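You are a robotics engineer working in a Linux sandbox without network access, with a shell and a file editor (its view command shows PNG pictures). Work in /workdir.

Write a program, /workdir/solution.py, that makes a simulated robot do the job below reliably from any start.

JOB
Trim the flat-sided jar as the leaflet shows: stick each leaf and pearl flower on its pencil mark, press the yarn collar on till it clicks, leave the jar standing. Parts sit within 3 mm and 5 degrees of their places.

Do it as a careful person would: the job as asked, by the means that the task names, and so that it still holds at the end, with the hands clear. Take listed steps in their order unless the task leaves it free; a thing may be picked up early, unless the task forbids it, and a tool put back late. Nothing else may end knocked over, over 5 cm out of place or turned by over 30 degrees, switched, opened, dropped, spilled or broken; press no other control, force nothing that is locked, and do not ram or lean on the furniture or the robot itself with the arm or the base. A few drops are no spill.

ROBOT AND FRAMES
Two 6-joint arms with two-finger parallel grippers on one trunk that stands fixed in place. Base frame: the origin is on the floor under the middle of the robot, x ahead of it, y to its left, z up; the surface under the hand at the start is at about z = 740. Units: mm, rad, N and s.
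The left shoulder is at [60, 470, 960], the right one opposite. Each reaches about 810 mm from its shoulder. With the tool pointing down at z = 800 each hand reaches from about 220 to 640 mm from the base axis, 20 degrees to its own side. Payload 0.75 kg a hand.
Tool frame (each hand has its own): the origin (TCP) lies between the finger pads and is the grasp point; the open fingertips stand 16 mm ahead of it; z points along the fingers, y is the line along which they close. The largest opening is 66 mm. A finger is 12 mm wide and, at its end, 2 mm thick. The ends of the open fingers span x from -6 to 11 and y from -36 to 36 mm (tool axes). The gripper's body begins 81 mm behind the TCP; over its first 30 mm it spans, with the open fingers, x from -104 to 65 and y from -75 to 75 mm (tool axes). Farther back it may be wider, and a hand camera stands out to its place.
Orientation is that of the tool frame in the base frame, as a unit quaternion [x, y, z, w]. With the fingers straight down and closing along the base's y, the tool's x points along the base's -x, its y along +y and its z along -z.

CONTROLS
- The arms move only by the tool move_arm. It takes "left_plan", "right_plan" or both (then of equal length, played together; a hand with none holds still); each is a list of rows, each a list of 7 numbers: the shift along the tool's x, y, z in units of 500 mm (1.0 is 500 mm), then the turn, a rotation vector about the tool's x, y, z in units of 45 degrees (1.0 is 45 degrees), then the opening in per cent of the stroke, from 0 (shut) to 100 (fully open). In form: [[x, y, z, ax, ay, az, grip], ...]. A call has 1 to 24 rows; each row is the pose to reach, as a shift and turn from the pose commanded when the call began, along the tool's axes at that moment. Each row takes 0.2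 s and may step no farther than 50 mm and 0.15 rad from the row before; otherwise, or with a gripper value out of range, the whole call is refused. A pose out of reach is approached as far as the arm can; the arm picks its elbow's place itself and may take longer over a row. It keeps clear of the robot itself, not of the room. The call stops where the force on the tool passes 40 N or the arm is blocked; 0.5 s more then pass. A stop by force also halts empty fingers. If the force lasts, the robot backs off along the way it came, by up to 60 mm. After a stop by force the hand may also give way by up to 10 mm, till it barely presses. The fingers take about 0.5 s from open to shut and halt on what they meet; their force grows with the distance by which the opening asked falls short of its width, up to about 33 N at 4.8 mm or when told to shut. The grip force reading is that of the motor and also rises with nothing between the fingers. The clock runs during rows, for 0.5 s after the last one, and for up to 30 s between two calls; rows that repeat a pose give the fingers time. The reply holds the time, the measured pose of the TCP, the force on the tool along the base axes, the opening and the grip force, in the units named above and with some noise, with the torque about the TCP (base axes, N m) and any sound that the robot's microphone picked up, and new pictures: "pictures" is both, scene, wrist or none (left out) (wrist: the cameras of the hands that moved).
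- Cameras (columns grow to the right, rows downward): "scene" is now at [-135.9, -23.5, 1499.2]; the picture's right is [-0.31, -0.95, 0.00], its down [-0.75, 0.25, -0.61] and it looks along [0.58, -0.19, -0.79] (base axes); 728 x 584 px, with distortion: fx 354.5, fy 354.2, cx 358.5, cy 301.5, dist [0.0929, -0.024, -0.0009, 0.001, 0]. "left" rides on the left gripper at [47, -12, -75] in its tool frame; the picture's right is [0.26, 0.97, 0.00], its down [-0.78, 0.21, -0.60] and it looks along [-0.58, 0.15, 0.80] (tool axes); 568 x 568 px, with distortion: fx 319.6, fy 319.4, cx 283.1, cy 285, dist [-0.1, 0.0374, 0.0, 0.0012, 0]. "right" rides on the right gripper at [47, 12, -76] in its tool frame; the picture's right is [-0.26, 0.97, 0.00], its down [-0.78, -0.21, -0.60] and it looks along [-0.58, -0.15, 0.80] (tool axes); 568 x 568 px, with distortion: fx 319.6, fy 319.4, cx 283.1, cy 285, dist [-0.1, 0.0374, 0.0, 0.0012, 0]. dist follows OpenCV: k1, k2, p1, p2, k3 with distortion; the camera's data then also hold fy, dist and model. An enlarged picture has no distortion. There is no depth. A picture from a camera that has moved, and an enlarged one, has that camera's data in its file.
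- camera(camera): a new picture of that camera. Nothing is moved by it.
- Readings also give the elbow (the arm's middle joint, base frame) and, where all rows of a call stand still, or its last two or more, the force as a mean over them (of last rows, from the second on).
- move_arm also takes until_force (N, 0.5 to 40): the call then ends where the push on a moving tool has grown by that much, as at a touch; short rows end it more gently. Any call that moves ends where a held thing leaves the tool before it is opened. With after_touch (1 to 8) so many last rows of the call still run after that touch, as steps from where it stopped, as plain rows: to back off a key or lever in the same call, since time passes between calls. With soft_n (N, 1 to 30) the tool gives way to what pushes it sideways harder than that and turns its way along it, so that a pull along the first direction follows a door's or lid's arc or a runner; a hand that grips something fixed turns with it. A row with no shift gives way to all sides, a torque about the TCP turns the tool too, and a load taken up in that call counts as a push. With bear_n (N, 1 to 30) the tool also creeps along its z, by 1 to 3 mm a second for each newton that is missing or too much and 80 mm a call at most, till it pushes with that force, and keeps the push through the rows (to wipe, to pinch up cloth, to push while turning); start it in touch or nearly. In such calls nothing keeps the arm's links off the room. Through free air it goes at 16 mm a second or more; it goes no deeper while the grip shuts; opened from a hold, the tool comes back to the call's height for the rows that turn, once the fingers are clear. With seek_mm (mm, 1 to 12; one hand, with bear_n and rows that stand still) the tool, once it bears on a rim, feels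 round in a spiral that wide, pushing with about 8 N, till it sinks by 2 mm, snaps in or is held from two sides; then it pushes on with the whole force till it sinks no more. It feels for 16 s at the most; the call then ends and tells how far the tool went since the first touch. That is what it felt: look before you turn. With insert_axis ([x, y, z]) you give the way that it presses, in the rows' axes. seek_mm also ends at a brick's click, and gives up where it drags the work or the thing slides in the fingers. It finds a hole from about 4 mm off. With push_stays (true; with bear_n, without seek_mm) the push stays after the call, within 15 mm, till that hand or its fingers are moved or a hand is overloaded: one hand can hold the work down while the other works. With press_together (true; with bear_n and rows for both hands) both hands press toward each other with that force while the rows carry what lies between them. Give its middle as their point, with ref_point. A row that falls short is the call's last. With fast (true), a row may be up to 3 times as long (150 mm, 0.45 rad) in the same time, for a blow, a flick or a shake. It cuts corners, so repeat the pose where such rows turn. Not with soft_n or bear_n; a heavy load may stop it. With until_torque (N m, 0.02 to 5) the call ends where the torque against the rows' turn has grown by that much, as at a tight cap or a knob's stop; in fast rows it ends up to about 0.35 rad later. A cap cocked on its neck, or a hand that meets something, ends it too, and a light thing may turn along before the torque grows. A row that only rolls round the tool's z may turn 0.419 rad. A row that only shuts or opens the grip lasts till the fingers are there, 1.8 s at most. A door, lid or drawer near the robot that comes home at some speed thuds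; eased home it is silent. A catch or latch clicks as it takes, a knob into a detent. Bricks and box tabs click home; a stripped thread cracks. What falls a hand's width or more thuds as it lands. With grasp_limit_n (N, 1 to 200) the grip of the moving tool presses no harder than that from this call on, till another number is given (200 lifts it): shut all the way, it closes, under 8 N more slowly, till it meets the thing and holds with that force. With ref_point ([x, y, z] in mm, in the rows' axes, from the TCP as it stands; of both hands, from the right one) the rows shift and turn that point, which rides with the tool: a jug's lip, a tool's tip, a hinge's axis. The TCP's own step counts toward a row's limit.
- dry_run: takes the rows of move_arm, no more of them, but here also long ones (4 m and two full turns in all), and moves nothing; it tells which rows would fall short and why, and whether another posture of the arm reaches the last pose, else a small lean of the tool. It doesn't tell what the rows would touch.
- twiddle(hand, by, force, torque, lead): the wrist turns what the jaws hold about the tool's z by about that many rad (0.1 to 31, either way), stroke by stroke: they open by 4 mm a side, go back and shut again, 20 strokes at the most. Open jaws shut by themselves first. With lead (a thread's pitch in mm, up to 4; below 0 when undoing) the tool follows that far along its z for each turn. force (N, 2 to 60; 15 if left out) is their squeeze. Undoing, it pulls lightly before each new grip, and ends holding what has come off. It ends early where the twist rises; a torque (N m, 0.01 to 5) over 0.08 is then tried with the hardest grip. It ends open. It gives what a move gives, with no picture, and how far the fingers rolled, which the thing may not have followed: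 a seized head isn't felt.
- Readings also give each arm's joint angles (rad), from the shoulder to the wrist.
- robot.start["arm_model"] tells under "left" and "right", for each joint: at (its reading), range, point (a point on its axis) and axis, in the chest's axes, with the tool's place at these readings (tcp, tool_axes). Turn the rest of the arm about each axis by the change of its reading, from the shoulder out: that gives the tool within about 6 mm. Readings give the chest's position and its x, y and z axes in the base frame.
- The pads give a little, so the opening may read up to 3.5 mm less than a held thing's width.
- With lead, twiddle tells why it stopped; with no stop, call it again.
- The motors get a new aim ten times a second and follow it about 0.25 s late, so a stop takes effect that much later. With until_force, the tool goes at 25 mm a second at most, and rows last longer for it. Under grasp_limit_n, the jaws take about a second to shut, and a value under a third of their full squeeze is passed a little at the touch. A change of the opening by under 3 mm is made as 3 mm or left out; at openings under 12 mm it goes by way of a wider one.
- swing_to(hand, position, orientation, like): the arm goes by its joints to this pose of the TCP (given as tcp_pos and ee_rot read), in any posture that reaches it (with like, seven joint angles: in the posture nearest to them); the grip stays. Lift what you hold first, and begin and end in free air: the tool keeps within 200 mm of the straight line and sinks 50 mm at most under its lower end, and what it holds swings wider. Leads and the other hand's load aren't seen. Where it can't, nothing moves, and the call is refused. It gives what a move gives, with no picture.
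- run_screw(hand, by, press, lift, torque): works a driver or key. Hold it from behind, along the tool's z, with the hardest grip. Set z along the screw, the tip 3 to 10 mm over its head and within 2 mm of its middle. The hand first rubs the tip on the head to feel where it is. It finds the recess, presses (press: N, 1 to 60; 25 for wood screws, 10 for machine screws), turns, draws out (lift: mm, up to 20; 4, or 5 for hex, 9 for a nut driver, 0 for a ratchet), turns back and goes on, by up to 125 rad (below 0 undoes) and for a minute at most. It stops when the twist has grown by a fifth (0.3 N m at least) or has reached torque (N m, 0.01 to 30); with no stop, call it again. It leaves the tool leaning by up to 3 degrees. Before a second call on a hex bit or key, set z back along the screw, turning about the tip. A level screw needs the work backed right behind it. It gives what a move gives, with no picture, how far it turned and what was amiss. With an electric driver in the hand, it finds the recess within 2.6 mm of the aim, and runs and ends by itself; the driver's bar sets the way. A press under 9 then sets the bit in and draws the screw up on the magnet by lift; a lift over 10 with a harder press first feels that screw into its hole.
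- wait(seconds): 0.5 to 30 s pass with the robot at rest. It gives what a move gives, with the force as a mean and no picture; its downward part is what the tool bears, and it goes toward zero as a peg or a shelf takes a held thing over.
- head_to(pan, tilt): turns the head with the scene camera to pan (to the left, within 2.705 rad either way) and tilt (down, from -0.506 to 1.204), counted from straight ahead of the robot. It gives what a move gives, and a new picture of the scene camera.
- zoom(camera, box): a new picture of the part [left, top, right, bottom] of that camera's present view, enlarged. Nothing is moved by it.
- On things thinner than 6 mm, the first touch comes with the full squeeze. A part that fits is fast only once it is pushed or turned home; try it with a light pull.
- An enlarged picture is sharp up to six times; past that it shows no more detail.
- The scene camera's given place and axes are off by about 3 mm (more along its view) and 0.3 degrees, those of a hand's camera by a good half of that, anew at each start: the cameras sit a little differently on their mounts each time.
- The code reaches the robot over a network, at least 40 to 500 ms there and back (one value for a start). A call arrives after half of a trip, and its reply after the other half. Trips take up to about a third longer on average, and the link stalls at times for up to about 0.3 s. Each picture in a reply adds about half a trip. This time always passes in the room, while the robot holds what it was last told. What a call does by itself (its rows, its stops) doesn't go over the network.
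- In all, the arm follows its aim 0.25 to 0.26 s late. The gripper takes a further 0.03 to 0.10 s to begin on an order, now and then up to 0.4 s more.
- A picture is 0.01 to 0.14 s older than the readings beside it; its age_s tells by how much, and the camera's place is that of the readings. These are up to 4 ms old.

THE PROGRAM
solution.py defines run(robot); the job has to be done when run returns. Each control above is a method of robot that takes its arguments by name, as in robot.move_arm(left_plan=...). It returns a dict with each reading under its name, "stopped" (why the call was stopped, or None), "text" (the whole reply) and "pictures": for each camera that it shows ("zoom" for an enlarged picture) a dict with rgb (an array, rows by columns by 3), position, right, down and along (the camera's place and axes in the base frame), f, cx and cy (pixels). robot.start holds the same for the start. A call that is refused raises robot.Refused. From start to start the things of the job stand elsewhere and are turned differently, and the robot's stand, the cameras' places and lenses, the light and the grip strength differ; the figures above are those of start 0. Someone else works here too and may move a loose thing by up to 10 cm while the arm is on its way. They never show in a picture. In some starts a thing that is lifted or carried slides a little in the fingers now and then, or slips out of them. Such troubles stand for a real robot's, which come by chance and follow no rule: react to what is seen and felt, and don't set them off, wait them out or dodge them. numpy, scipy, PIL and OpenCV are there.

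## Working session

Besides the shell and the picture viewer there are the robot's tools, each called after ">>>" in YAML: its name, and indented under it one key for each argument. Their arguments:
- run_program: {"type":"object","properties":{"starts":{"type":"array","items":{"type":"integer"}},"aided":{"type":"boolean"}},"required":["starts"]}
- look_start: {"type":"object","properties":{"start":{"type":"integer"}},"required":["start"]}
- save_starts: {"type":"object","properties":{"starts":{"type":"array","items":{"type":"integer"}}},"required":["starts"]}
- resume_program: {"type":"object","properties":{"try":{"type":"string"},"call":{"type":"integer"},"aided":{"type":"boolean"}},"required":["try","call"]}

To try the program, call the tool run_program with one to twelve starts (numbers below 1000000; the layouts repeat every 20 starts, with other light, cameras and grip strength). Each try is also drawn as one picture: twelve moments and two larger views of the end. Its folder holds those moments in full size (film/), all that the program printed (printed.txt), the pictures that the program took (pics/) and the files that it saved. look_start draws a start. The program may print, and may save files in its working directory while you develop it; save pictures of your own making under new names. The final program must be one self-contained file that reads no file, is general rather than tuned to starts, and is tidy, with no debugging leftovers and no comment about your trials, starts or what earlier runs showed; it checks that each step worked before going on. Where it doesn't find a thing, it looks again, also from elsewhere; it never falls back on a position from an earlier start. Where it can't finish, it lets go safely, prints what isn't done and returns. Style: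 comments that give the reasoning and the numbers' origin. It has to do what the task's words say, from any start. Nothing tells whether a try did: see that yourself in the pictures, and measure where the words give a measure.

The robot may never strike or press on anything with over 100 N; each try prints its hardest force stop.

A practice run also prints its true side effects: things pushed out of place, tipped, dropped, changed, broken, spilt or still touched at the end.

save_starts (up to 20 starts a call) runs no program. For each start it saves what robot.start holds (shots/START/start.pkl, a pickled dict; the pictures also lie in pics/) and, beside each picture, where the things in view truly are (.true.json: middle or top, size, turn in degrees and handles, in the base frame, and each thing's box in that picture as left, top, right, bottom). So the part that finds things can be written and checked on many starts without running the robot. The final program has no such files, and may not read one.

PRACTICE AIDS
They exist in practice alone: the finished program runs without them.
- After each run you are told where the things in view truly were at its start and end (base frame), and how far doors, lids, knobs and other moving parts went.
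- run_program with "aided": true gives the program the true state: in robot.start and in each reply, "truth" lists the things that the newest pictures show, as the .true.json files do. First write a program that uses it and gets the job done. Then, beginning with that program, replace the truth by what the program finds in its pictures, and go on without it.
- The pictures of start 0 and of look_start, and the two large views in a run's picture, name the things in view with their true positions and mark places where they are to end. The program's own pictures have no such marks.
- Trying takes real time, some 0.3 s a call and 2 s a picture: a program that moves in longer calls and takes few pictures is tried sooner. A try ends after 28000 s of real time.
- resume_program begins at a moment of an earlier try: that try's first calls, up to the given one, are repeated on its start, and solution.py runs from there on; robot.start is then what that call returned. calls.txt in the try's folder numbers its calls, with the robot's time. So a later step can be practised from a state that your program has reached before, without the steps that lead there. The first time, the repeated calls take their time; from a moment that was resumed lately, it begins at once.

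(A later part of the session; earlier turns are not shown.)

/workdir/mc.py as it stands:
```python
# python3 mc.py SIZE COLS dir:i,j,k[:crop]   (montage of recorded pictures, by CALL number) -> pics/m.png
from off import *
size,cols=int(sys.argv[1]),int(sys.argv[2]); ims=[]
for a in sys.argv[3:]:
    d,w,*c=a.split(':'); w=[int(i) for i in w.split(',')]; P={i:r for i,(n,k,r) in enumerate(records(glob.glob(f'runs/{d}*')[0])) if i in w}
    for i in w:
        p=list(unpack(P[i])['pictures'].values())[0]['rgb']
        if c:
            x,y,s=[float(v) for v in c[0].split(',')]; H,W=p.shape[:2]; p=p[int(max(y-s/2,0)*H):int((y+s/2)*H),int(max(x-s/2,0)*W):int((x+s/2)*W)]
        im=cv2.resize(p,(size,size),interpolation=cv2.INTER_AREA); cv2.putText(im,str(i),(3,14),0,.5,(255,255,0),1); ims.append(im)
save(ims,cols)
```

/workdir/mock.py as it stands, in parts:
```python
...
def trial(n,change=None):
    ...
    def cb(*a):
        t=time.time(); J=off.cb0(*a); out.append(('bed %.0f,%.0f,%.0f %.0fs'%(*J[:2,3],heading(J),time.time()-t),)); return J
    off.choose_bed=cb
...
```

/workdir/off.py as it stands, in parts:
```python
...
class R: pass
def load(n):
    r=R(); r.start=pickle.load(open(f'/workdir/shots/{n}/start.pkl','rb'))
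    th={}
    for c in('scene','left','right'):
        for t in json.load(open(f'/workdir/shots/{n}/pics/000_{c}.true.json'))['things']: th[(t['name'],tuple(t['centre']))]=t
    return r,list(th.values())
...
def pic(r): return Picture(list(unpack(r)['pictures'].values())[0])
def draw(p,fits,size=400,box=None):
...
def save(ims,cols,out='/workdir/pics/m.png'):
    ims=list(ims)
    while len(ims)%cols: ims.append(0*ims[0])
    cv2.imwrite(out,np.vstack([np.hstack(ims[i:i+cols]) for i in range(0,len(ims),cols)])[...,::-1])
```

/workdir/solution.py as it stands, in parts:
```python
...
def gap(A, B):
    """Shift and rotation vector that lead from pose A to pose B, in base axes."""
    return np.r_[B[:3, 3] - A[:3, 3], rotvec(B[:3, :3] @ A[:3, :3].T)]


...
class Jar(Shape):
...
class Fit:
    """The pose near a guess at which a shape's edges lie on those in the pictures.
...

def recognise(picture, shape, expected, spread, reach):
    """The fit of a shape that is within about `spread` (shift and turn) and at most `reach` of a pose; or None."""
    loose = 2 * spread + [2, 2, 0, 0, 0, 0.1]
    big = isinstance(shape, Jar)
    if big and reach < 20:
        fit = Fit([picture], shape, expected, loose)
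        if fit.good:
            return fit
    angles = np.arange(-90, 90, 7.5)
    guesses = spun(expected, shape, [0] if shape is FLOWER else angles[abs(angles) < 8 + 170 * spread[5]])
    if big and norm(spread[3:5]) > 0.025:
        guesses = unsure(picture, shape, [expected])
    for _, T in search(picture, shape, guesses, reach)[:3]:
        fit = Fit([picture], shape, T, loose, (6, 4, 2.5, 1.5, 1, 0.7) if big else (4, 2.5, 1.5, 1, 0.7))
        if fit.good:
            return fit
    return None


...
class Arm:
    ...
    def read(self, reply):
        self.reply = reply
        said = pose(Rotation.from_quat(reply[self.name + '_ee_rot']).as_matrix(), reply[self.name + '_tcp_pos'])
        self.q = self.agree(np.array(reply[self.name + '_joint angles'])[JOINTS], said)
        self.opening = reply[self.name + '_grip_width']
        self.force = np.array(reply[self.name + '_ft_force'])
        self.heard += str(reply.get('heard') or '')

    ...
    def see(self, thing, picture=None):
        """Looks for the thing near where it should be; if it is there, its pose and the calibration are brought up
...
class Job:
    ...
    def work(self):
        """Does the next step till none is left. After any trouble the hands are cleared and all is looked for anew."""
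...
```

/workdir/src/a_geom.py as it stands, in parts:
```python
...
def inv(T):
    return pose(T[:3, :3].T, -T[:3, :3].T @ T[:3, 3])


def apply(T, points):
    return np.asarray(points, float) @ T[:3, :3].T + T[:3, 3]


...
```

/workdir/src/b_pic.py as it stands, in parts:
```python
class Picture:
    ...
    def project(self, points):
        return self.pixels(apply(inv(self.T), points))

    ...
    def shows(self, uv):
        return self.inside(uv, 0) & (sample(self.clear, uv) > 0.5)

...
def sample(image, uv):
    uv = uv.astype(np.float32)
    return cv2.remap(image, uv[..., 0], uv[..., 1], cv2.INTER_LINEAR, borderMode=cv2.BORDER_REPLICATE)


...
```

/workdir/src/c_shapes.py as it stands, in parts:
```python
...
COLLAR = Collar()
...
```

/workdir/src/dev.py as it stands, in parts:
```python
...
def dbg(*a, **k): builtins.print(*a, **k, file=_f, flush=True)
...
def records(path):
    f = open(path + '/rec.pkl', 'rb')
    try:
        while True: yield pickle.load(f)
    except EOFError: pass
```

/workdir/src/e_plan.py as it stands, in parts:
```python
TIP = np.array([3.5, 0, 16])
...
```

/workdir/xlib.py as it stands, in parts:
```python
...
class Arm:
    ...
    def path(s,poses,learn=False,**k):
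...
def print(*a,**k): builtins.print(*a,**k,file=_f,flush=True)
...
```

>>> run_program:
  starts: [21,22,23,24]

```text
start 21: the program ran to its end; ended at 673 s after 314 calls; force stops 0; side effects: none; picture: runs/023_start21/film.png
truly, at the start (base frame, mm): flat-sided jar middle [455.0, -100.0, 804.0], turned -90.0 degrees; glitter leaf middle [330.0, 141.0, 772.0], turned -86.0 degrees; glitter leaf middle [395.0, 146.0, 772.0], turned -86.0 degrees; glitter leaf middle [460.0, 150.0, 772.0], turned -86.0 degrees; large pearl flower middle [344.0, -278.0, 773.0], turned -87.0 degrees; large pearl flower middle [348.0, -353.0, 773.0], turned -70.0 degrees; large pearl flower middle [419.0, -273.0, 773.0], turned -53.0 degrees; large pearl flower middle [423.0, -348.0, 773.0], turned -36.0 degrees; yarn collar middle [271.0, 103.0, 762.0], turned -8.0 degrees; leaf board middle [393.0, 181.0, 755.0], turned -86.0 degrees; flower board middle [391.0, -320.0, 755.0], turned -87.0 degrees; jar leaflet middle [702.0, -119.0, 873.0], turned -86.0 degrees
truly, at the end (base frame, mm): flat-sided jar middle [362.0, -124.0, 806.0], turned 25.0 degrees; glitter leaf middle [354.0, -156.0, 824.0], turned 14.0 degrees; glitter leaf middle [361.0, -162.0, 742.0], turned 12.0 degrees; glitter leaf middle [389.0, -140.0, 825.0], turned -143.0 degrees; large pearl flower middle [358.0, -159.0, 788.0], turned 18.0 degrees; large pearl flower middle [360.0, -161.0, 763.0], turned 27.0 degrees; large pearl flower middle [389.0, -145.0, 788.0], turned 27.0 degrees; large pearl flower middle [390.0, -146.0, 763.0], turned 27.0 degrees; yarn collar middle [267.0, 104.0, 762.0], turned -10.0 degrees; flower board middle [389.0, -320.0, 755.0],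 turned -86.0 degrees; leaf board middle [389.0, 181.0, 755.0], turned -86.0 degrees
Looking again: the left hand has not got what it should hold
Looking again: the hand does not get to the jar's neck
Looking again: the jar is not where it was
Looking again: the jar is not where it was
Looking again: the jar is not where it was
Looking again: the jar is not where it was
Not done: the collar

start 22: the program ran to its end; ended at 624 s after 363 calls; force stops 0; side effects: none; picture: runs/023_start22/film.png
truly, at the start (base frame, mm): flat-sided jar middle [505.0, -50.0, 804.0], turned -90.0 degrees; glitter leaf middle [401.0, 195.0, 772.0], turned -79.0 degrees; glitter leaf middle [465.0, 208.0, 772.0], turned -79.0 degrees; glitter leaf middle [529.0, 220.0, 772.0], turned -79.0 degrees; large pearl flower middle [426.0, -208.0, 773.0], turned -101.0 degrees; large pearl flower middle [413.0, -282.0, 773.0], turned -84.0 degrees; large pearl flower middle [500.0, -222.0, 773.0], turned -67.0 degrees; large pearl flower middle [486.0, -296.0, 773.0], turned -50.0 degrees; yarn collar middle [343.0, 281.0, 766.0], turned -163.0 degrees; flower board middle [462.0, -261.0, 755.0], turned -101.0 degrees; leaf board middle [458.0, 242.0, 755.0], turned -79.0 degrees
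truly, at the end (base frame, mm): flat-sided jar middle [355.0, -3.0, 804.0], turned 36.0 degrees; glitter leaf middle [355.0, -37.0, 821.0], turned 36.0 degrees; glitter leaf middle [371.0, -25.0, 824.0], turned 34.0 degrees; glitter leaf middle [386.0, -14.0, 821.0], turned -144.0 degrees; yarn collar middle [355.0, -3.0, 860.0], turned 128.0 degrees; flower board middle [460.0, -260.0, 755.0], turned -101.0 degrees; leaf board middle [455.0, 242.0, 755.0], turned -79.0 degrees
Looking again: the jar is not where it was
Looking again: the left hand has not got what it should hold
The jar is trimmed.

start 23: the program ran to its end; ended at 655 s after 301 calls; force stops 0; side effects: none; picture: runs/023_start23/film.png
truly, at the start (base frame, mm): flat-sided jar middle [505.0, -50.0, 804.0], turned -90.0 degrees; glitter leaf middle [387.0, 212.0, 772.0], turned -89.0 degrees; glitter leaf middle [452.0, 214.0, 772.0], turned -89.0 degrees; glitter leaf middle [517.0, 215.0, 772.0], turned -89.0 degrees; large pearl flower middle [430.0, -302.0, 773.0], turned -74.0 degrees; large pearl flower middle [450.0, -374.0, 773.0], turned -57.0 degrees; large pearl flower middle [502.0, -282.0, 773.0], turned -40.0 degrees; large pearl flower middle [522.0, -354.0, 773.0], turned -23.0 degrees; yarn collar middle [515.0, 284.0, 766.0], turned 114.0 degrees; leaf board middle [451.0, 249.0, 755.0], turned -89.0 degrees; flower board middle [485.0, -333.0, 755.0], turned -74.0 degrees
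truly, at the end (base frame, mm): flat-sided jar middle [357.0, -16.0, 765.0], turned 39.0 degrees; glitter leaf middle [332.0, -16.0, 792.0], turned -29.0 degrees; glitter leaf middle [345.0, -2.0, 792.0], turned -51.0 degrees; glitter leaf middle [363.0, 7.0, 792.0], turned -73.0 degrees; large pearl flower middle [357.0, -44.0, 793.0], turned 57.0 degrees; large pearl flower middle [325.0, -137.0, 743.0], turned 58.0 degrees; large pearl flower middle [382.0, -22.0, 793.0], turned 57.0 degrees; large pearl flower middle [373.0, -63.0, 793.0], turned 57.0 degrees; yarn collar middle [514.0, 284.0, 766.0], turned 113.0 degrees; flower board middle [485.0, -333.0, 755.0], turned -74.0 degrees; leaf board middle [450.0, 249.0, 755.0], turned -89.0 degrees
Looking again: the jar is not where it was
Looking again: a part is not where it was
Looking again: a part is not where it was
Looking again: a part is not to be seen
Looking again: a part is not to be seen
Looking again: a part is not to be seen
Not done: flower 7, the collar

start 24: the program ran to its end; ended at 587 s after 308 calls; force stops 0; side effects: none; picture: runs/023_start24/film.png
truly, at the start (base frame, mm): flat-sided jar middle [505.0, -50.0, 804.0], turned -90.0 degrees; glitter leaf middle [396.0, 197.0, 772.0], turned -98.0 degrees; glitter leaf middle [461.0, 188.0, 772.0], turned -98.0 degrees; glitter leaf middle [525.0, 179.0, 772.0], turned -98.0 degrees; large pearl flower middle [461.0, -256.0, 773.0], turned -88.0 degrees; large pearl flower middle [536.0, -253.0, 773.0], turned -54.0 degrees; large pearl flower middle [539.0, -328.0, 773.0], turned -37.0 degrees; yarn collar middle [555.0, 254.0, 766.0], turned 118.0 degrees; leaf board middle [466.0, 223.0, 755.0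], turned -98.0 degrees; flower board middle [508.0, -299.0, 755.0], turned -88.0 degrees
truly, at the end (base frame, mm): flat-sided jar middle [358.0, -6.0, 804.0], turned 49.0 degrees; glitter leaf middle [366.0, -38.0, 821.0], turned 49.0 degrees; glitter leaf middle [378.0, -25.0, 823.0], turned -66.0 degrees; glitter leaf middle [391.0, -10.0, 821.0], turned -131.0 degrees; yarn collar middle [358.0, -6.0, 860.0], turned 48.0 degrees; flower board middle [506.0, -300.0, 755.0], turned -88.0 degrees; leaf board middle [465.0, 223.0, 755.0], turned -98.0 degrees
The jar is trimmed.
```

```bash
cd /workdir; cat > lg.sh <<'E'
#!/bin/bash
# lg.sh RUNGLOB [FROM TO] : compact log; without range only the main events
f=$(ls -d runs/$1* | tail -1)/dbg.txt
c() { sed -E 's/np\.(float64|False_|True_)//g; s/array//g; s/face 0.00 //; s/pearls 1.00//; s/swell [-0-9.]+//; s/([0-9]\.[0-9])[0-9]+/\1/g; s/  */ /g; s/\[ /[/g; s/ \]/]/g; s/\[(-?[0-9]+\.?[0-9]? ){5}-?[0-9]+\.?[0-9]?\] \[/[/' | cut -c1-${W:-150}; }
if [ -z "$2" ]; then grep -E 'TROUBLE|OFF|SURVEY|CARRY|TIP|COLLAR|END|LOST|NOT F|push|seated|trim' $f | c | sed -E 's/^SURVEY ([0-9]+ \[[^]]*\] [-0-9.]+).*/SURVEY \1/' | tr '\n' '|' ; echo
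else awk -v a=$2 -v b=$3 '{ if (match($0,/(see [0-9]|took|set|hand|pressed|TROUBLE|SURVEY|STICK [0-9]|CARRY|TIP|COLLAR|collar|trim) [0-9]+ /)) { s=substr($0,RSTART,RLENGTH); n=split(s,p," "); cur=p[n] } if (cur>=a && cur<=b) print }' $f | c; fi
E
chmod +x lg.sh; for s in 21 22 23 24; do echo "== $s"; ./lg.sh 023_start$s; done
```

```text
== 21
SURVEY 16 [426.4 -102.1 740.] -90.2|CARRY 22 right [360.5 -114.6 861.] 115.9|TIP 37 True right| OFF 0 [0.5 0.8 0.3] 1.0| OFF 0 [0.5 0.9 0.2] 0.9| OFF 1 [1.4 0.9 0.2] 0.2| OFF 1 [-0.8 0.6 0.3] -0.2| OFF 1 [-0.8 0.6 0.2] -0.2| OFF 2 [-0.3 2.1 -0.0] 0.5| LOST 0.0 125|TROUBLE 125 the left hand has not got what it should hold|SURVEY 132 [350.8 -99.1 790.] 25.3| OFF 2 [0.1 1.5 -0.3] -3.2| OFF 2 [1.0 1.5 -0.2] -0.1| OFF 2 [1.5 1.5 -0.7] -0.2| OFF 3 [0.3 1.5 -0.1] -0.4| OFF 3 [0.3 1.4 -0.1] -0.3| OFF 4 [0.6 0.5 0.] -0.7| OFF 4 [0.5 0.6 0.0] -0.6| OFF 5 [0.1 0.4 -0.1] -0.7| OFF 5 [0.2 0.4 -0.0] -0.5| OFF 6 [3.1 1.0 0.1] -1.1| OFF 6 [-0.5 0.2 0.4] -0.8| OFF 6 [-0.5 0.1 0.4] -0.7|TIP 261 False right|TROUBLE 267 the hand does not get to the jar's neck|SURVEY 272 [351.0 -108.1 790.] 24.1|TIP 272 False right| trim 287 [(0, (0.8), 1.0), (1, (0.0), 1.0), (2, (0.5), 1.0), (3, (1.0), (0.0)), (4, (0.9), (0.0)), (5, (0.9), (0.1)), (6, (1.0), (0.0))]| see 0 NOT FOUND 289 [370.9 -148.9 740.3] [1.0 0.9 0.7]|TROUBLE 289 the jar is not where it was|SURVEY 293 [369.8 -149.5 740.] 25.1| trim 295 [(0, (0.4), 1.0), (1, (0.0), 1.0), (2, (0.5), 1.0), (3, (1.0), (0.0)), (4, (1.0), (0.0)), (5, (1.0), (0.0)), (6, (1.0), (0.0))]| see 0 NOT FOUND 297 [371.0 -149.3 740.2] [1.0 0.9 0.7]|TROUBLE 297 the jar is not where it was|SURVEY 301 [369.9 -149.5 740.] 25.0| trim 303 [(0, (0.5), 1.0), (1, (0.0), 1.0), (2, (0.5), 1.0), (3, (0.9), (0.0)), (4, (0.9), (0.0)), (5, (1.0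), (0.0)), (6, (1.0), (0.0))]| see 0 NOT FOUND 305 [371.0 -149.4 740.2] [0.9 0.9 0.7]|TROUBLE 305 the jar is not where it was|SURVEY 309 [369.8 -149.5 740.] 25.0| trim 311 [(0, (0.4), 1.0), (1, (0.0), 1.0), (2, (0.5), 1.0), (3, (1.0), (0.1)), (4, (1.0), (0.0)), (5, (1.0), (0.0)), (6, (1.0), (0.0))]| see 0 NOT FOUND 313 [371.0 -149.5 740.2] [1. 0.9 0.7]|TROUBLE 313 the jar is not where it was|END 314 354.7 [-2.2 0.0 -0.2 4.3 2.4 2.4]|
== 22
SURVEY 16 [473.8 -56.2 740.] -90.3|CARRY 22 right [426.0 -81.1 861.] 130.0|TIP 38 True right| OFF 0 [0.9 0.1 0.1] -0.1| OFF 0 [0.9 0.1 -0.0] -0.1| OFF 1 [1. -0.5 0.1] 0.1| OFF 1 [0.9 -0.5 0.0] 0.1| OFF 2 [1.1 1.6 -0.2] -3.2| OFF 2 [0.7 0.9 0.0] -1.5| OFF 2 [0.6 1. 0.1] -1.6| OFF 3 [1.9 -0.0 0.1] 0.5| OFF 3 [-0.7 3.9 -0.1] 0.4| OFF 3 [0.5 -0.2 -0.2] 0.4| OFF 3 [0.5 -0.3 -0.0] 0.5| OFF 4 [1.2 1.9 -0.0] 0.5| OFF 4 [-0.3 -1.4 -0.1] 2.7| OFF 4 [-0.2 -1.5 -0.0] 2.5| OFF 5 [1.5 0.0 0.0] 0.2| OFF 5 [1.6 0.0 0.1] 0.2| see 0 NOT FOUND 257 [404.1 -69.3 789.7] [0.7 0.6 0.6]|TROUBLE 257 the jar is not where it was|SURVEY 264 [389.0 -75.1 790.] 36.5| OFF 6 [-0.0 -0.1 0.3] -0.2| OFF 6 [-2.1 -0.0 0.0] -0.4|TIP 286 False right| trim 299 [(0, (0.8), 1.0), (1, (0.7), 1.0), (2, (0.9), 1.0), (3, (0.9), (0.0)), (4, (0.9), (0.0)), (5, (0.9), (0.0)), (6, (0.9), (0.0))]|CARRY 299 right [362. -2. 0.] 0|COLLAR 311 230.1| LOST 0.0 328|TROUBLE 328 the left hand has not got what it should hold|SURVEY 333 [362. -29.3 740.] 35.4| trim 335 [(0, (0.9), 1.0), (1, (0.9), 1.0), (2, (0.9), 1.0), (3, (0.9), (0.1)), (4, (0.9), (0.1)), (5, (0.9), (0.0)), (6, (0.9), (0.0))]|COLLAR 335 561.8| push 12 15.9 [1.0 0.8 -1.8] snap| seated 361 (([0.3, 0.1 , 0.9, 0.0, -0.0, 0.1]), (0.8))|END 363 623.9 [-0.4 -0.1 0.0 1.0 -1.3 2.4]|
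== 23
SURVEY 16 [478.5 -56.1 740.] -90.3|CARRY 22 right [426.0 -81.1 861.] 130.4|TIP 38 True right| OFF 0 [1.0 0.0 0.2] -0.4| OFF 0 [1.1 0.0 0.1] -0.4| OFF 1 [0.1 0.3 0.0] 0.2| OFF 1 [0.0 0.3 0.1] 0.2| OFF 2 [-0.2 -0.0 0.1] 0.6| OFF 2 [-0.3 0.0 0.1] 0.5| OFF 3 [1.4 1.0 0.0] -0.1| OFF 3 [-1. 0.8 -0.1] -0.6| OFF 3 [-1.0 0.9 -0.1] -0.6| OFF 4 [0.5 1.8 0.0] -0.1| OFF 4 [0.3 0.4 -0.0] -0.4| OFF 4 [0.2 0.4 0.0] -0.4| OFF 5 [1.5 1.7 -0.1] -0.7| see 0 NOT FOUND 209 [405.8 -65.9 789.9] [0.6 0.6 0.6]|TROUBLE 209 the jar is not where it was|SURVEY 223 [395.9 -70.3 790.] 39.3| OFF 5 [1.5 1.2 -0.1] 0.0| OFF 5 [0.0 0.4 -0.1] -0.4| OFF 5 [0.0 0.4 -0.1] -0.3| see 2 NOT FOUND 263 [692.1 -245.5 742.0] [2.3 1.3 2.]|TROUBLE 263 a part is not where it was|SURVEY 270 [394.1 -71.0 790.] 39.0| see 2 NOT FOUND 277 [692.7 -245.1 742.3] [2.4 1.3 1.9]|TROUBLE 277 a part is not where it was|SURVEY 287 [394.2 -71.0 790.] 39.0|TROUBLE 287 a part is not to be seen|SURVEY 294 [394.2 -71.1 790.] 39.0|TROUBLE 294 a part is not to be seen|SURVEY 301 [394.2 -71.1 790.] 39.0|TROUBLE 301 a part is not to be seen|END 301 257.6 [-0.6 -0.0 0.1 0.8 -1.5 -0.1]|
== 24
SURVEY 16 [475.0 -55.1 740.] -90.2|CARRY 22 right [432.0 -81.1 861.] 130.3|TIP 38 True right| OFF 0 [0.8 -0.5 0.] -2.1| OFF 0 [0.8 -0.4 0.0] -2.0| OFF 1 [1.3 0.9 0.1] -3.0| OFF 1 [0.3 1.2 0.0] -0.3| OFF 1 [0.3 1.2 0.1] -0.3| OFF 2 [1.1 1.1 0.2] 0.2| OFF 2 [1.2 1.2 0.3] 0.2| OFF 3 [1.5 1.6 0.] 0.5| OFF 3 [0.7 0.3 -0.1] 0.4| OFF 3 [0.7 0.2 -0.2] 0.3| OFF 4 [1.7 0.1 0.2] 0.9| OFF 4 [-1.0 0.4 0.1] -0.4| OFF 4 [-1.0 0.4 0.1] -0.4| OFF 5 [3.3 0.1 -0.0] -0.2| OFF 5 [0.4 1.4 -0.1] -0.1| OFF 5 [0.5 1.4 -0.1] -0.2| OFF 6 [0.7 -0.1 0.0] 0.6| OFF 6 [0.7 -0.1 0.0] 0.6|TIP 256 False right| trim 269 [(0, (0.9), 1.0), (1, (1.0), 1.0), (2, (1.0), 1.0), (3, (0.9), (0.0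)), (4, (0.9), (0.0)), (5, (0.9), (0.0)), (6, (0.9), (0.0))]|CARRY 269 right [362. -2. 0.] 0|COLLAR 281 264.5| push 12 19.1 [1.6 0.7 -0.6] snap| seated 306 (([0.2, 0.5 , 1.2, 0.0, -0.0, -0.1]), (0.8))|END 308 587.1 [-0.9 -0.1 0.2 2.1 -0.9 -2.5]|
```

```bash
cd /workdir; W=125 ./lg.sh 023_start21 82 160 | grep -v 'loose\|see 0'; W=125 ./lg.sh 023_start21 261 287 | grep -v 'loose'
```

```text
 took 83 9.0 [3.3 0. 17.] [1.4 -1.1 3.2]
 in hand 85 (([-1. , 1.4, -0.2, 0.0, 0.0, 1.8]), (1.0))
 approach [-0.9 -0.1 0.7] [-0.0 -0.0 -0.2] [0.4 -0.6 1.2]
 approach [-0. 0.1 -0.4] [0.1 0.0 -0.1] [0. 0.2 2.2]
 set 87 [0. 0.2 2.2]
 see 1 90 miss [-1.3 0.9 -0.7 0.0 0. 0.2] sd [3.6 3.2 0.8] chi 0 share 1.0 
 OFF 1 [1.4 0.9 0.2] 0.2
 approach [0.4 -0.2 0.4] [0.0 0.0 -0.1] [-0.3 0.2 1.2]
 took 93 9.0 [3.9 0. 16.9] [0. 1.8 3.5]
 in hand 95 (([0.1, -0.5, -0.0, -0.0, -0. , 1.6]), (1.0))
 approach [0.8 -0.1 0.2] [-0.0 -0.0 -0.0] [2. -0.8 2.3]
 set 96 [2. -0.8 2.3]
 see 1 99 miss [-0.1 -0.6 -0.6 0. 0. -0.2] sd [3.4 3.1 0.8] chi 0 share 1.0 
 OFF 1 [-0.8 0.6 0.3] -0.2
 approach [-0.3 -0.0 0.0] [0.0 0.0 0.1] [0.3 -0.3 1.3]
 pressed 103 17.2 [-0.7 0.6 -0.9] 
 see 1 105 miss [0.1 -0.3 -0.5 0. 0. -0.0] sd [0.8 0.7 0.8] chi 0 share 1.0 
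 OFF 1 [-0.8 0.6 0.2] -0.2
STICK 2 105 216.6
 see 1 107 miss [-0.4 -0.9 1.5 -0.0 -0. -0.3] sd [6.1 6.1 6.0] chi 0 share 0.9 
 see 1 109 miss [-2.6 1.4 1.5 0. -0. 0.3] sd [3.1 2.2 3.7] chi 1 share 1.0 
 level 769.7
 approach [-0.0 0.3 0.0] [0.0 -0. 0.0] [0. 0.3 1.6]
 took 112 9.0 [3.1 0. 16.5] [1.7 -0.8 4.]
 in hand 114 (([-0.0, 0.0, 0.0, -0.0, 0. , 2.0]), (1.0))
 approach [-0.8 0.3 -0.9] [0.1 -0.1 -0.0] [-0.4 1.1 5.1]
 approach [-0.5 0.1 -0.0] [0.2 0.0 0.0] [1.1 0.2 1.]
 set 116 [1.1 0.2 1.]
 see 1 119 miss [-1.6 -0.3 -0.5 0.0 -0. 0.5] sd [3.3 3.1 0.8] chi 0 share 1.0 
 OFF 2 [-0.3 2.1 -0.0] 0.5
 approach [0.9 -0.3 3.0] [-0.1 -0.0 0.0] [0.2 1.5 7.3]
 approach [0.3 -0.0 3.4] [0.0 -0.0 0.2] [-2.2 3.5 7.3]
 approach [-0. -0.1 3.4] [-0.0 -0.0 -0.1] [-1.9 4.2 9.4]
 approach [0.4 -0.6 3.3] [-0.1 -0.1 -0.1] [-1.2 1.9 10.5]
 took 125 0.0 [4.1 0. 19.8] [-2.3 2.9 9.2]
 LOST 0.0 125
TROUBLE 125 the left hand has not got what it should hold
 jar? [353.8 -99.1 790.2] [((0.9), (0.8), ), ((0.9), (0.0), )]
SURVEY 132 [350.8 -99.1 790.] 25.3 True [(0, [265.0, 102.0, 765.0]), (2, [345.0, -282.0, 766.0]), (2, [349.0, -358.0, 766.0])
STICK 2 132 267.6
 see 1 136 miss [5.5 2.6 -2.4 0.0 -0.0 -7.2] sd [6.1 6.0 2.1] chi 3 share 1.0 
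 see 1 138 miss [0.2 -0.5 -1.4 0. -0. -0.0] sd [1.5 1.8 1.9] chi 0 share 1.0 
 level 789.5
 approach [0.4 -0.3 3.0] [-0.0 0.0 -0.2] [-2.4 4.5 13.5]
 approach [0.7 0.7 2.9] [-0.1 -0.0 -0.0] [-2.3 6.3 12.1]
 approach [-0.3 -1.2 2.3] [-0.3 -0.2 -0.1] [-1.1 2.1 15.]
 approach [1.9 0.6 -0.7] [-0.2 -0.3 0.3] [0.2 2.3 13.2]
 took 144 9.0 [3.0 0. 15.7] [-1.9 3. 9.9]
 in hand 146 (([-0.0, -2.6, -0.0, -0.0, 0.0, 0.9]), (1.0))
 approach [-1.7 -0.4 -0.2] [-0.0 -0.2 0.0] [-3. 4.6 12.]
 approach [-0.7 -0.0 -0.2] [0.1 -0.0 -0.0] [-0.9 3.8 12.7]
 set 148 [-0.9 3.8 12.7]
 see 1 151 miss [-1.4 -0.8 -0.4 0. 0. -2.3] sd [3.2 3.1 0.8] chi 0 share 1.0 
 OFF 2 [0.1 1.5 -0.3] -3.2
 approach [0.0 0.4 -0.2] [0.1 -0.0 0.1] [-1. 3.1 14.9]
 took 154 9.0 [3.0 0. 16.2] [-0.1 0.9 12.2]
 in hand 156 (([-0.2, 0.8, -0.2, 0.0, 0.0, 1.8]), (1.0))
 approach [-0.2 -0.0 -0.5] [-0.0 -0.0 0.] [-1.7 2.5 12.5]
 set 157 [-1.7 2.5 12.5]
 see 1 160 miss [-1.8 0.1 -0.5 0. 0. 0.1] sd [3.2 3.1 0.7] chi 0 share 1.0 
 OFF 2 [1.0 1.5 -0.2] -0.1
 approach [0.0 0.6 -1.6] [0.0 -0. 0.1] [-0.3 2.5 10.5]
 approach [-0.0 -0.2 -1.4] [0.1 0.0 -0.0] [0.7 -0.4 12.9]
 see 2 261 miss [-0.1 0. -0.2 -0. -0. 0.1] sd [0.7 0.8 0.7] chi 0 share 1.0 pearls 0.1
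 see 0 261 miss [-1.0 -1.9 1.2 -0.1 -0.0 -1.4] sd [0.6 0.6 0.6] chi 33 share 1.0 face 1.0 
 OFF 6 [-0.5 0.1 0.4] -0.7
TIP 261 False right
 see 0 264 miss [-1.2 -1.5 -0.8 -0.0 0.0 -0.8] sd [0.6 0.6 0.6] chi 8 share 0.7 face 0.7 
 neck [-1.0 -2.4 -6.7]
 neck [-2.7 -2.4 -7.7]
 neck [-1.7 -1.3 -4.5]
TROUBLE 267 the hand does not get to the jar's neck
 jar? [353.8 -107.5 792.8] [((0.9), (0.9), ), ((0.9), (0.0), )]
SURVEY 272 [351.0 -108.1 790.] 24.1 True [(0, [265.0, 102.0, 765.0])]
TIP 272 False right
 see 0 274 miss [3.0 -0.4 1.2 -0.0 0.0 -0.9] sd [6.1 6.0 0.8] chi 2 share 0.9 face 0.8 
 see 0 277 miss [1.1 2.0 -0.6 -0. 0.0 0.0] sd [0.9 0.9 0.7] chi 7 share 0.7 face 0.7 
 neck [-1.3 -2.3 -6.9]
 neck [-1. -1.5 -2.9]
 neck [-0.4 -0.7 -2.6]
 down [-3.7 -0.3 5.2]
 see 0 287 miss [-2.2 3.5 2.7 -0.2 -0.1 0.2] sd [4.1 4.1 0.6] chi 13 share 0.6 face 0.6 
 trim 287 [(0, (0.8), 1.0), (1, (0.0), 1.0), (2, (0.5), 1.0), (3, (1.0), (0.0)), (4, (0.9), (0.0)), (5, (0.9), (0.1)), (6, (1
 see 0 NOT FOUND 289 [370.9 -148.9 740.3] [1.0 0.9 0.7]
```

```bash
cd /workdir; echo 22; W=125 ./lg.sh 023_start22 250 286 | grep -v 'loose'; W=125 ./lg.sh 023_start22 311 362 | grep -v 'loose\|trim'; echo 23;  W=125 ./lg.sh 023_start23 200 226 | grep -v approach; W=125 ./lg.sh 023_start23 258 287 | grep -v approach | head -20
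```

```text
22
 took 251 14.2 [2.8 0. 16.9] [-1.7 -1.2 3.1]
 see 0 253 miss [0.5 -1.0 0.7 -0.2 -0.1 -0.3] sd [0.7 0.6 0.7] chi 5 share 1.0 face 0.9 
 approach [0.0 0.1 0.1] [-0.1 -0.0 -0.1] [0.7 0.9 1.6]
 set 254 [0.7 0.9 1.6]
 see 2 257 miss [-2.1 -0.0 -0.2 0. -0. -0.9] sd [3.1 3.1 0.7] chi 0 share 1.0 pearls 0.1
 see 0 NOT FOUND 257 [404.1 -69.3 789.7] [0.7 0.6 0.6]
TROUBLE 257 the jar is not where it was
 jar? [392.1 -74.1 792.0] [((0.9), (0.7), ), ((0.9), (0.0), )]
SURVEY 264 [389.0 -75.1 790.] 36.5 True [(0, [338.0, 277.0, 762.0]), (2, [393.0, -51.0, 790.0])]
STICK 6 264 446.5
 see 0 266 miss [13.5 3.5 0.9 -0.1 0.0 0.1] sd [6.1 6.0 0.8] chi 6 share 0.9 face 0.7 
 see 2 268 miss [10.2 4.1 1.2 0.0 -0. -70.3] sd [6.0 6.0 2.1] chi 5 share 0.8 pearls 0.0
 see 2 270 miss [1.5 1.8 -2.2 -0. -0. -0.6] sd [1.7 1.7 1.9] chi 1 share 0.9 pearls 0.1
 level 790.0
 approach [0. 0.2 -0.1] [0.0 -0.0 0.0] [0. -1.5 3.7]
 took 273 14.2 [3.7 0. 16.3] [-1.2 -2.5 6.6]
 see 0 275 miss [1.8 1.1 0.8 -0.2 -0.1 -0.0] sd [0.9 0.9 0.7] chi 5 share 0.9 face 1.0 
 approach [-1.2 0.2 -0.7] [-0.1 -0.1 0.3] [-0.9 0.7 1.7]
 approach [0.5 -0.1 -0.2] [-0.0 -0.0 0.0] [1.2 0.8 1.5]
 set 277 [1.2 0.8 1.5]
 see 2 280 miss [-0.1 0.4 -0.3 0. -0. -0.2] sd [3.1 3.1 0.7] chi 0 share 1.0 pearls 0.1
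 see 0 280 miss [0.3 0.7 0.0 -0.0 -0.0 0.0] sd [0.7 0.7 0.7] chi 1 share 0.5 face 1.0 
 OFF 6 [-0.0 -0.1 0.3] -0.2
 approach [-0.5 -0.0 -0.9] [0.2 0.0 -0.1] [0.3 0.9 1.2]
 pressed 284 18.4 [-0.5 -0.6 -1.3] 
 see 2 286 miss [0.0 0.5 -0.4 0. -0. -0.] sd [0.8 0.8 0.7] chi 0 share 1.0 pearls 0.1
 see 0 286 miss [-1.6 2.8 -0.6 0.1 0.0 0.6] sd [0.7 0.6 0.7] chi 17 share 0.8 face 0.3 
 OFF 6 [-2.1 -0.0 0.0] -0.4
TIP 286 False right
COLLAR 311 230.1
 see 0 314 miss [-4.0 0.9 1.0 -0.0 0.1 0.1] sd [4.2 4.1 0.9] chi 2 share 0.9 
 see 0 316 miss [0.0 -0.4 2.9 -0.0 0. 0.1] sd [1.0 1.0 0.8] chi 6 share 0.9 
 collar 318 [339.6 283.1 767.8] [0.0 -0. 1.] 1.0
 collar 320 [341.1 282.1 765.8] [-0.0 0. 1.] 1.0
 over collar [5.9 -6.1 1.6] 1.0
 approach [2.1 -0.4 0.2] [-0.0 -0.1 -0.0] [0.9 -1.3 2.7]
 approach [1.7 -0.2 2.1] [-0.1 -0.2 -0.1] [0.6 -0.2 2.8]
 approach [-0.2 0.2 -0.3] [-0.0 0.0 0.1] [1.1 0.4 2.]
 took 328 0.0 [3.1 0. 12.7] [1. -0.4 1.1]
 LOST 0.0 328
TROUBLE 328 the left hand has not got what it should hold
 jar? [363.9 -28.4 743.6] [((0.9), (0.0), ), ((0.9), (0.0), )]
SURVEY 333 [362. -29.3 740.] 35.4 True [(0, [390.0, 228.0, 762.0])]
 see 0 335 miss [14.3 5.0 1.2 -0.0 -0.0 0.3] sd [6.1 6.0 0.7] chi 8 share 0.9 face 0.8 
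COLLAR 335 561.8
 see 0 338 miss [11.1 8.2 1.2 -0.0 0.1 1.4] sd [6.1 6.0 0.8] chi 6 share 0.9 
 see 0 340 miss [0.2 0.0 2.6 -0.0 0. 0.2] sd [1.0 1.0 0.8] chi 5 share 0.9 
 collar 342 [390.8 234.2 767.9] [0.0 -0. 1.] 1.0
 collar 344 [392.6 233.1 765.7] [-0.0 0.0 1.] 1.0
 over collar [-0.7 0.3 1.7] 1.0
 approach [0.2 -0.6 -0.2] [-0.1 -0.2 0.0] [0.3 0.5 1.8]
 took 350 49.7 [4.2 0. 12.7] [-1.1 0.4 0.5]
 in hand 352 (([-0.3, -0.9, 1.5, -1.5, -0.4, 7.5]), (1.0))
 see 0 352 miss [-0.6 -0.9 0.0 0.0 -0. -0.0] sd [0.8 0.8 0.7] chi 2 share 1.0 
 approach [-2.6 -0.4 -1.7] [-0.0 0.0 -0.0] [0.8 -1.8 1.6]
 approach [-0.8 0.6 -1.1] [0.0 0.2 -0.0] [-0.2 -0.2 1.1]
 on neck [0.7 1.1 -0.1] [0.8 -1.8 2.4] 
 push 12 15.9 [1.0 0.8 -1.8] snap
 seated 361 (([0.3, 0.1 , 0.9, 0.0, -0.0, 0.1]), (0.8))
END 363 623.9 [-0.4 -0.1 0.0 1.0 -1.3 2.4]
23
 see 2 202 miss [-2.2 0.4 -0.2 -0. -0. -0.6] sd [3.2 3.1 0.7] chi 1 share 1.0 pearls 0.0
 see 0 202 miss [-0.4 -0.4 0.3 -0.1 -0.1 -0.0] sd [0.6 0.6 0.6] chi 2 share 1.0 face 1.0 
 OFF 5 [1.5 1.7 -0.1] -0.7
 took 207 14.1 [2.3 0. 15.9] [-2.5 -3.7 2.6]
 see 0 NOT FOUND 209 [405.8 -65.9 789.9] [0.6 0.6 0.6]
TROUBLE 209 the jar is not where it was
 jar? [395.9 -69.8 788.5] [((0.9), (0.9), ), ((0.9), (0.0), )]
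 loose? 0 [514.8 277.6 760.5] 0.6 1.0 1.0
 loose? 2 [519.3 -360.0 766.] 0.5 0.9 0.0
 loose? 2 [684.8 -218.4 740.] 0.4 0.8 0.0
 loose? 2 [682.3 -253.1 740.] 0.4 0.7 0.0
 loose? 2 [679.2 -266.6 740.] 0.3 0.7 0.0
 loose? 2 [679.9 -260.0 740.] 0.3 0.7 0.0
SURVEY 223 [395.9 -70.3 790.] 39.3 True [(0, [515.0, 278.0, 761.0]), (2, [519.0, -360.0, 766.0]), (2, [680.0, -260.0, 740.0])
STICK 5 223 460.6
 see 0 225 miss [8.8 3.5 0.3 -0.2 -0.0 -0.1] sd [6.1 6.0 0.8] chi 3 share 0.9 face 0.9 
 see 2 260 miss [13.1 15.5 1.9 0. -0.0 -34.3] sd [6.0 6.1 2.1] chi 12 share 0.7 pearls 0.0
 see 2 NOT FOUND 263 [692.1 -245.5 742.0] [2.3 1.3 2.]
TROUBLE 263 a part is not where it was
 jar? [394.9 -70.6 789.5] [((0.9), (0.9), ), ((0.9), (0.0), )]
 loose? 0 [514.8 277.6 760.5] 0.6 1.0 1.0
 loose? 2 [684.6 -218.4 740.] 0.4 0.7 0.0
 loose? 2 [682.3 -253.1 740.] 0.4 0.7 0.0
 loose? 2 [679.2 -266.6 740.] 0.3 0.7 0.0
 loose? 2 [679.9 -260.0 740.] 0.3 0.7 0.0
SURVEY 270 [394.1 -71.0 790.] 39.0 True [(0, [515.0, 278.0, 761.0]), (2, [680.0, -260.0, 740.0])]
STICK 6 270 568.1
 see 0 272 miss [9.8 2.7 0.5 0.0 0.1 0.0] sd [6.1 6.0 0.8] chi 3 share 0.9 face 0.9 
 see 2 274 miss [13.3 15.7 2.6 0. -0.0 35.3] sd [6.0 6.1 2.1] chi 13 share 0.7 pearls 0.0
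 see 2 NOT FOUND 277 [692.7 -245.1 742.3] [2.4 1.3 1.9]
TROUBLE 277 a part is not where it was
 jar? [395.1 -70.6 789.1] [((0.9), (0.9), ), ((0.9), (0.0), )]
 loose? 0 [514.9 277.6 760.5] 0.6 1.0 1.0
 loose? 2 [686.1 -218.8 740.] 0.4 0.8 0.0
 loose? 2 [682.7 -253.1 740.] 0.4 0.7 0.0
 loose? 2 [679.7 -266.6 740.] 0.3 0.7 0.0
```

```bash
cd /workdir; python3 mc.py 400 4 023_start22:257,323 023_start23:209,263 023_start21:138,287,289,261; python3 - <<'E'
from off import *
for d,rg in (('023_start22',range(318,329)),('023_start23',range(203,224))):
  print([ (i,n[:4],k.get('camera','')) for i,(n,k,r) in enumerate(records('runs/'+d)) if i in rg and r['pictures']])
E
```

```text
[(318, 'zoom', 'left'), (320, 'zoom', 'left'), (323, 'zoom', 'left')]
[(209, 'zoom', 'right'), (220, 'came', 'scene'), (221, 'zoom', 'scene'), (222, 'zoom', 'scene'), (223, 'zoom', 'scene')]
```

View /workdir/pics/m.png

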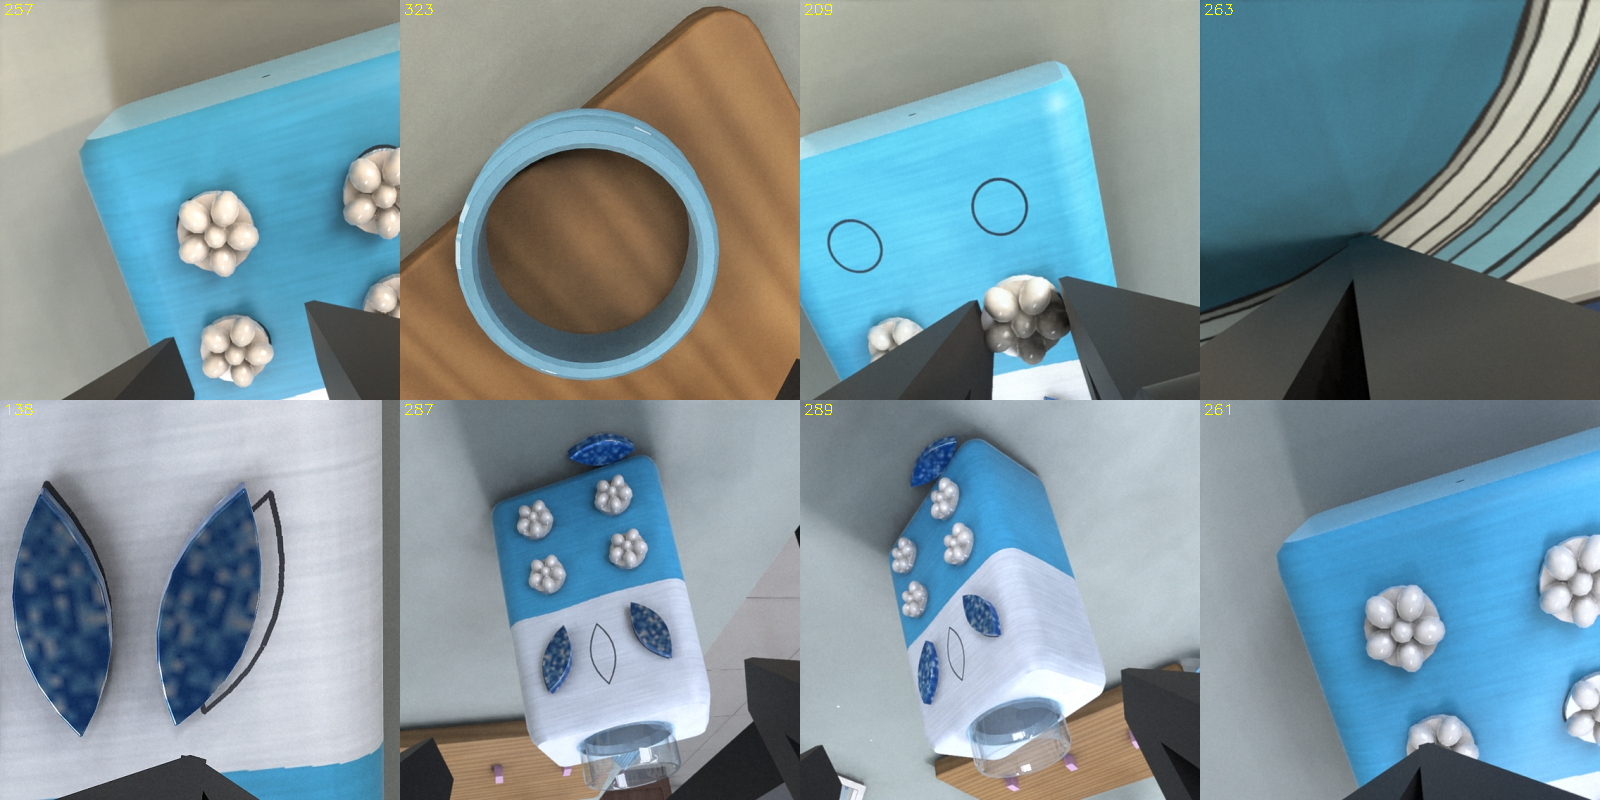

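```bash
cd /workdir
cat > rp.py <<'E'
# replays a run with its own solution.py and stores the arguments of each recognise call in see.pkl
import sys,glob,os,pickle,runpy
for a in sys.argv[1:]:
    d=os.path.abspath(glob.glob(f'/workdir/runs/{a}*')[0]); os.makedirs('/tmp/rp%d'%os.getpid(),exist_ok=True); os.chdir('/tmp/rp%d'%os.getpid())
    G={}; exec(open(d+'/solution.py').read(),G); out=[]; old=G['recognise']
    class N: Refused=RuntimeError
    rob=G['Rec'](N(),d,10**6)
    def rec(p,shape,T,spread,reach):
        f=old(p,shape,T,spread,reach)
        out.append(dict(n=rob.n,T=p.T.copy(),clear=G['cv2'].imencode('.png',p.clear.astype('uint8'))[1],cast=p.cast,shape={G['LEAF']:'LEAF',G['FLOWER']:'FLOWER',G['COLLAR']:'COLLAR'}.get(shape,'JAR'),stuck=dict(getattr(shape,'stuck',{})),expected=T,spread=spread,reach=reach,found=f and f.T)); return f
    G['recognise']=rec; G['print']=lambda *a:0
    try: G['Job'](rob).work()
    except Exception as e: print(a,repr(e))
    pickle.dump(out,open(d+'/see.pkl','wb')); print(a,len(out),rob.n)
E
cat >> off.py <<'E'

def cases(d,shape=None,ns=None):
    d=glob.glob(f'/workdir/runs/{d}*')[0]; C=[c for c in pickle.load(open(d+'/see.pkl','rb')) if shape in(None,c['shape']) and (ns is None or c['n'] in ns)]
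    want={c['n'] for c in C}; R={i:r for i,(n,k,r) in enumerate(records(d)) if i in want}
    for c in C:
        p=pic(R[c['n']]); p.T=c['T']; p.cast=c['cast']; p.clear=cv2.imdecode(c['clear'],0).astype(np.float32)
        sh=Jar() if c['shape']=='JAR' else globals()[c['shape']]
        if c['shape']=='JAR': sh.stuck=c['stuck']
        yield c,p,sh
E
(python3 rp.py 023_start21 023_start22 & python3 rp.py 023_start23 023_start24; wait); python3 - <<'E'
from off import *
ims=[]
for d,ns in (('023_start22',(257,280,286)),('023_start23',(209,)),('023_start21',(261,264,287,289))):
    for c,p,sh in cases(d,'JAR',ns):
        f=Fit([p],sh,c['expected'],2*c['spread']+[2,2,0,0,0,.1]); print(d,c['n'],c['reach'],round(f.share,2),round(f.face,2),f.face_shown,gap(c['expected'],f.T)*[1,1,1,57,57,57]); ims.append(draw(p,[f],400))
save(ims,4)
E
```

```text
023_start23 78 301
023_start24 86 308
023_start21 93 314
023_start22 96 363
023_start22 257 9.527132404795578 0.44 0.96 True [-0.46 -0.54 -0.04 -0.   -0.   -0.27]
023_start22 280 9.854883485042855 0.5 1.0 True [ 0.37  0.77  0.12 -0.02 -0.01  0.08]
023_start22 286 9.672560371330663 0.88 0.3 False [-1.13  3.25 -0.77  0.1   0.05  0.68]
023_start23 209 9.32276348767874 0.84 0.1 True [-3.31  2.19 -0.19  0.06  0.11 -0.47]
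023_start21 261 9.20604773891591 1.0 1.0 True [-2.35 -2.46  1.41 -0.15 -0.07 -1.43]
023_start21 264 9.326188021879604 0.71 0.72 True [-2.   -1.82 -0.82 -0.02  0.01 -0.8 ]
023_start21 287 23.661052842503224 0.7 0.64 True [-2.02  3.32  2.89 -0.2  -0.13  0.31]
023_start21 289 10.7898301191772 0.56 0.44 True [ 0.68  0.15  1.61 -0.14 -0.23  3.64]
```

View /workdir/pics/m.png

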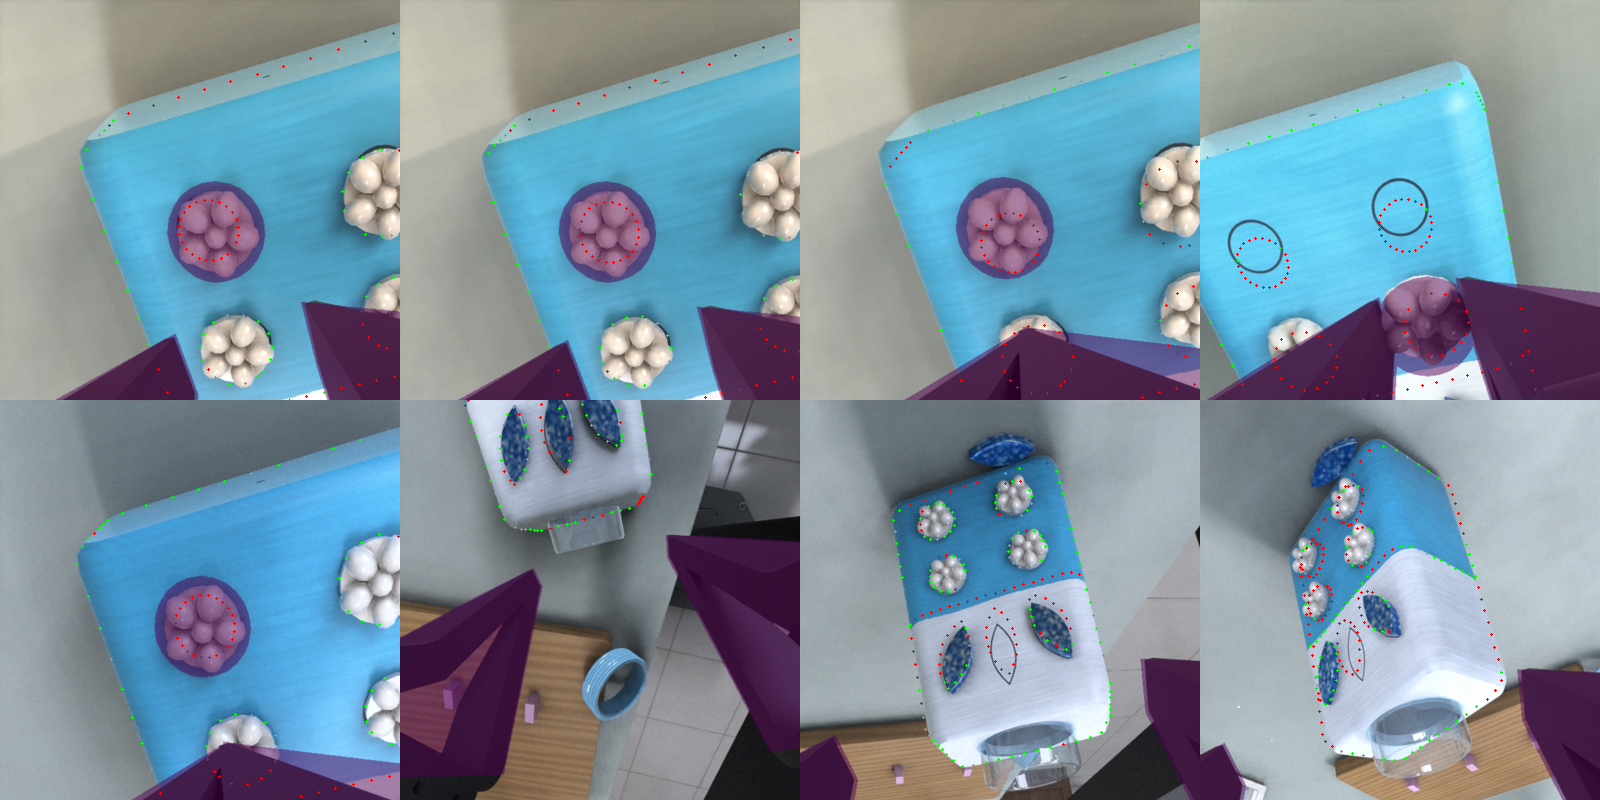

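```bash
cd /workdir; python3 - <<'E'
from off import *
ims=[]
def ortho(p,J,plane='face'):
    # rectified view of the face plane around the foot; grid lines each 5 mm in v
    u,v=np.meshgrid(np.arange(-45,5,.125),np.arange(28,-12,-.125))
    P=np.dstack([u,v,0*u]); im=sample(p.rgb,p.project(apply(J,P))).copy()
    for vv in (0,5): im[int((28-vv)*8),::6]=(255,0,0)
    im[::6,int(7*8)]=(255,0,0)
    e=apply(inv(J),p.T[:3,3])-[-20,0,0]; cv2.putText(im,'%.0f %.0f'%(np.degrees(np.arctan2(e[0],e[2])),np.degrees(np.arctan2(e[1],e[2]))),(5,15),0,.5,(255,255,0),1)
    return im
for d in ('023_start22','023_start24'):
    C=[(c,p,sh) for c,p,sh in cases(d,'JAR') if c['found'] is not None and c['n']<175]
    n=0
    for c,p,sh in C:
        J=c['found']
        if p.shows(p.project(apply(J,np.array([[[-38,-3,0],[-10,-3,0],[-20,20,0]]])))).all() and n<6: ims.append(ortho(p,J)); n+=1
save(ims,4)
E
```

```text
(no output)
```

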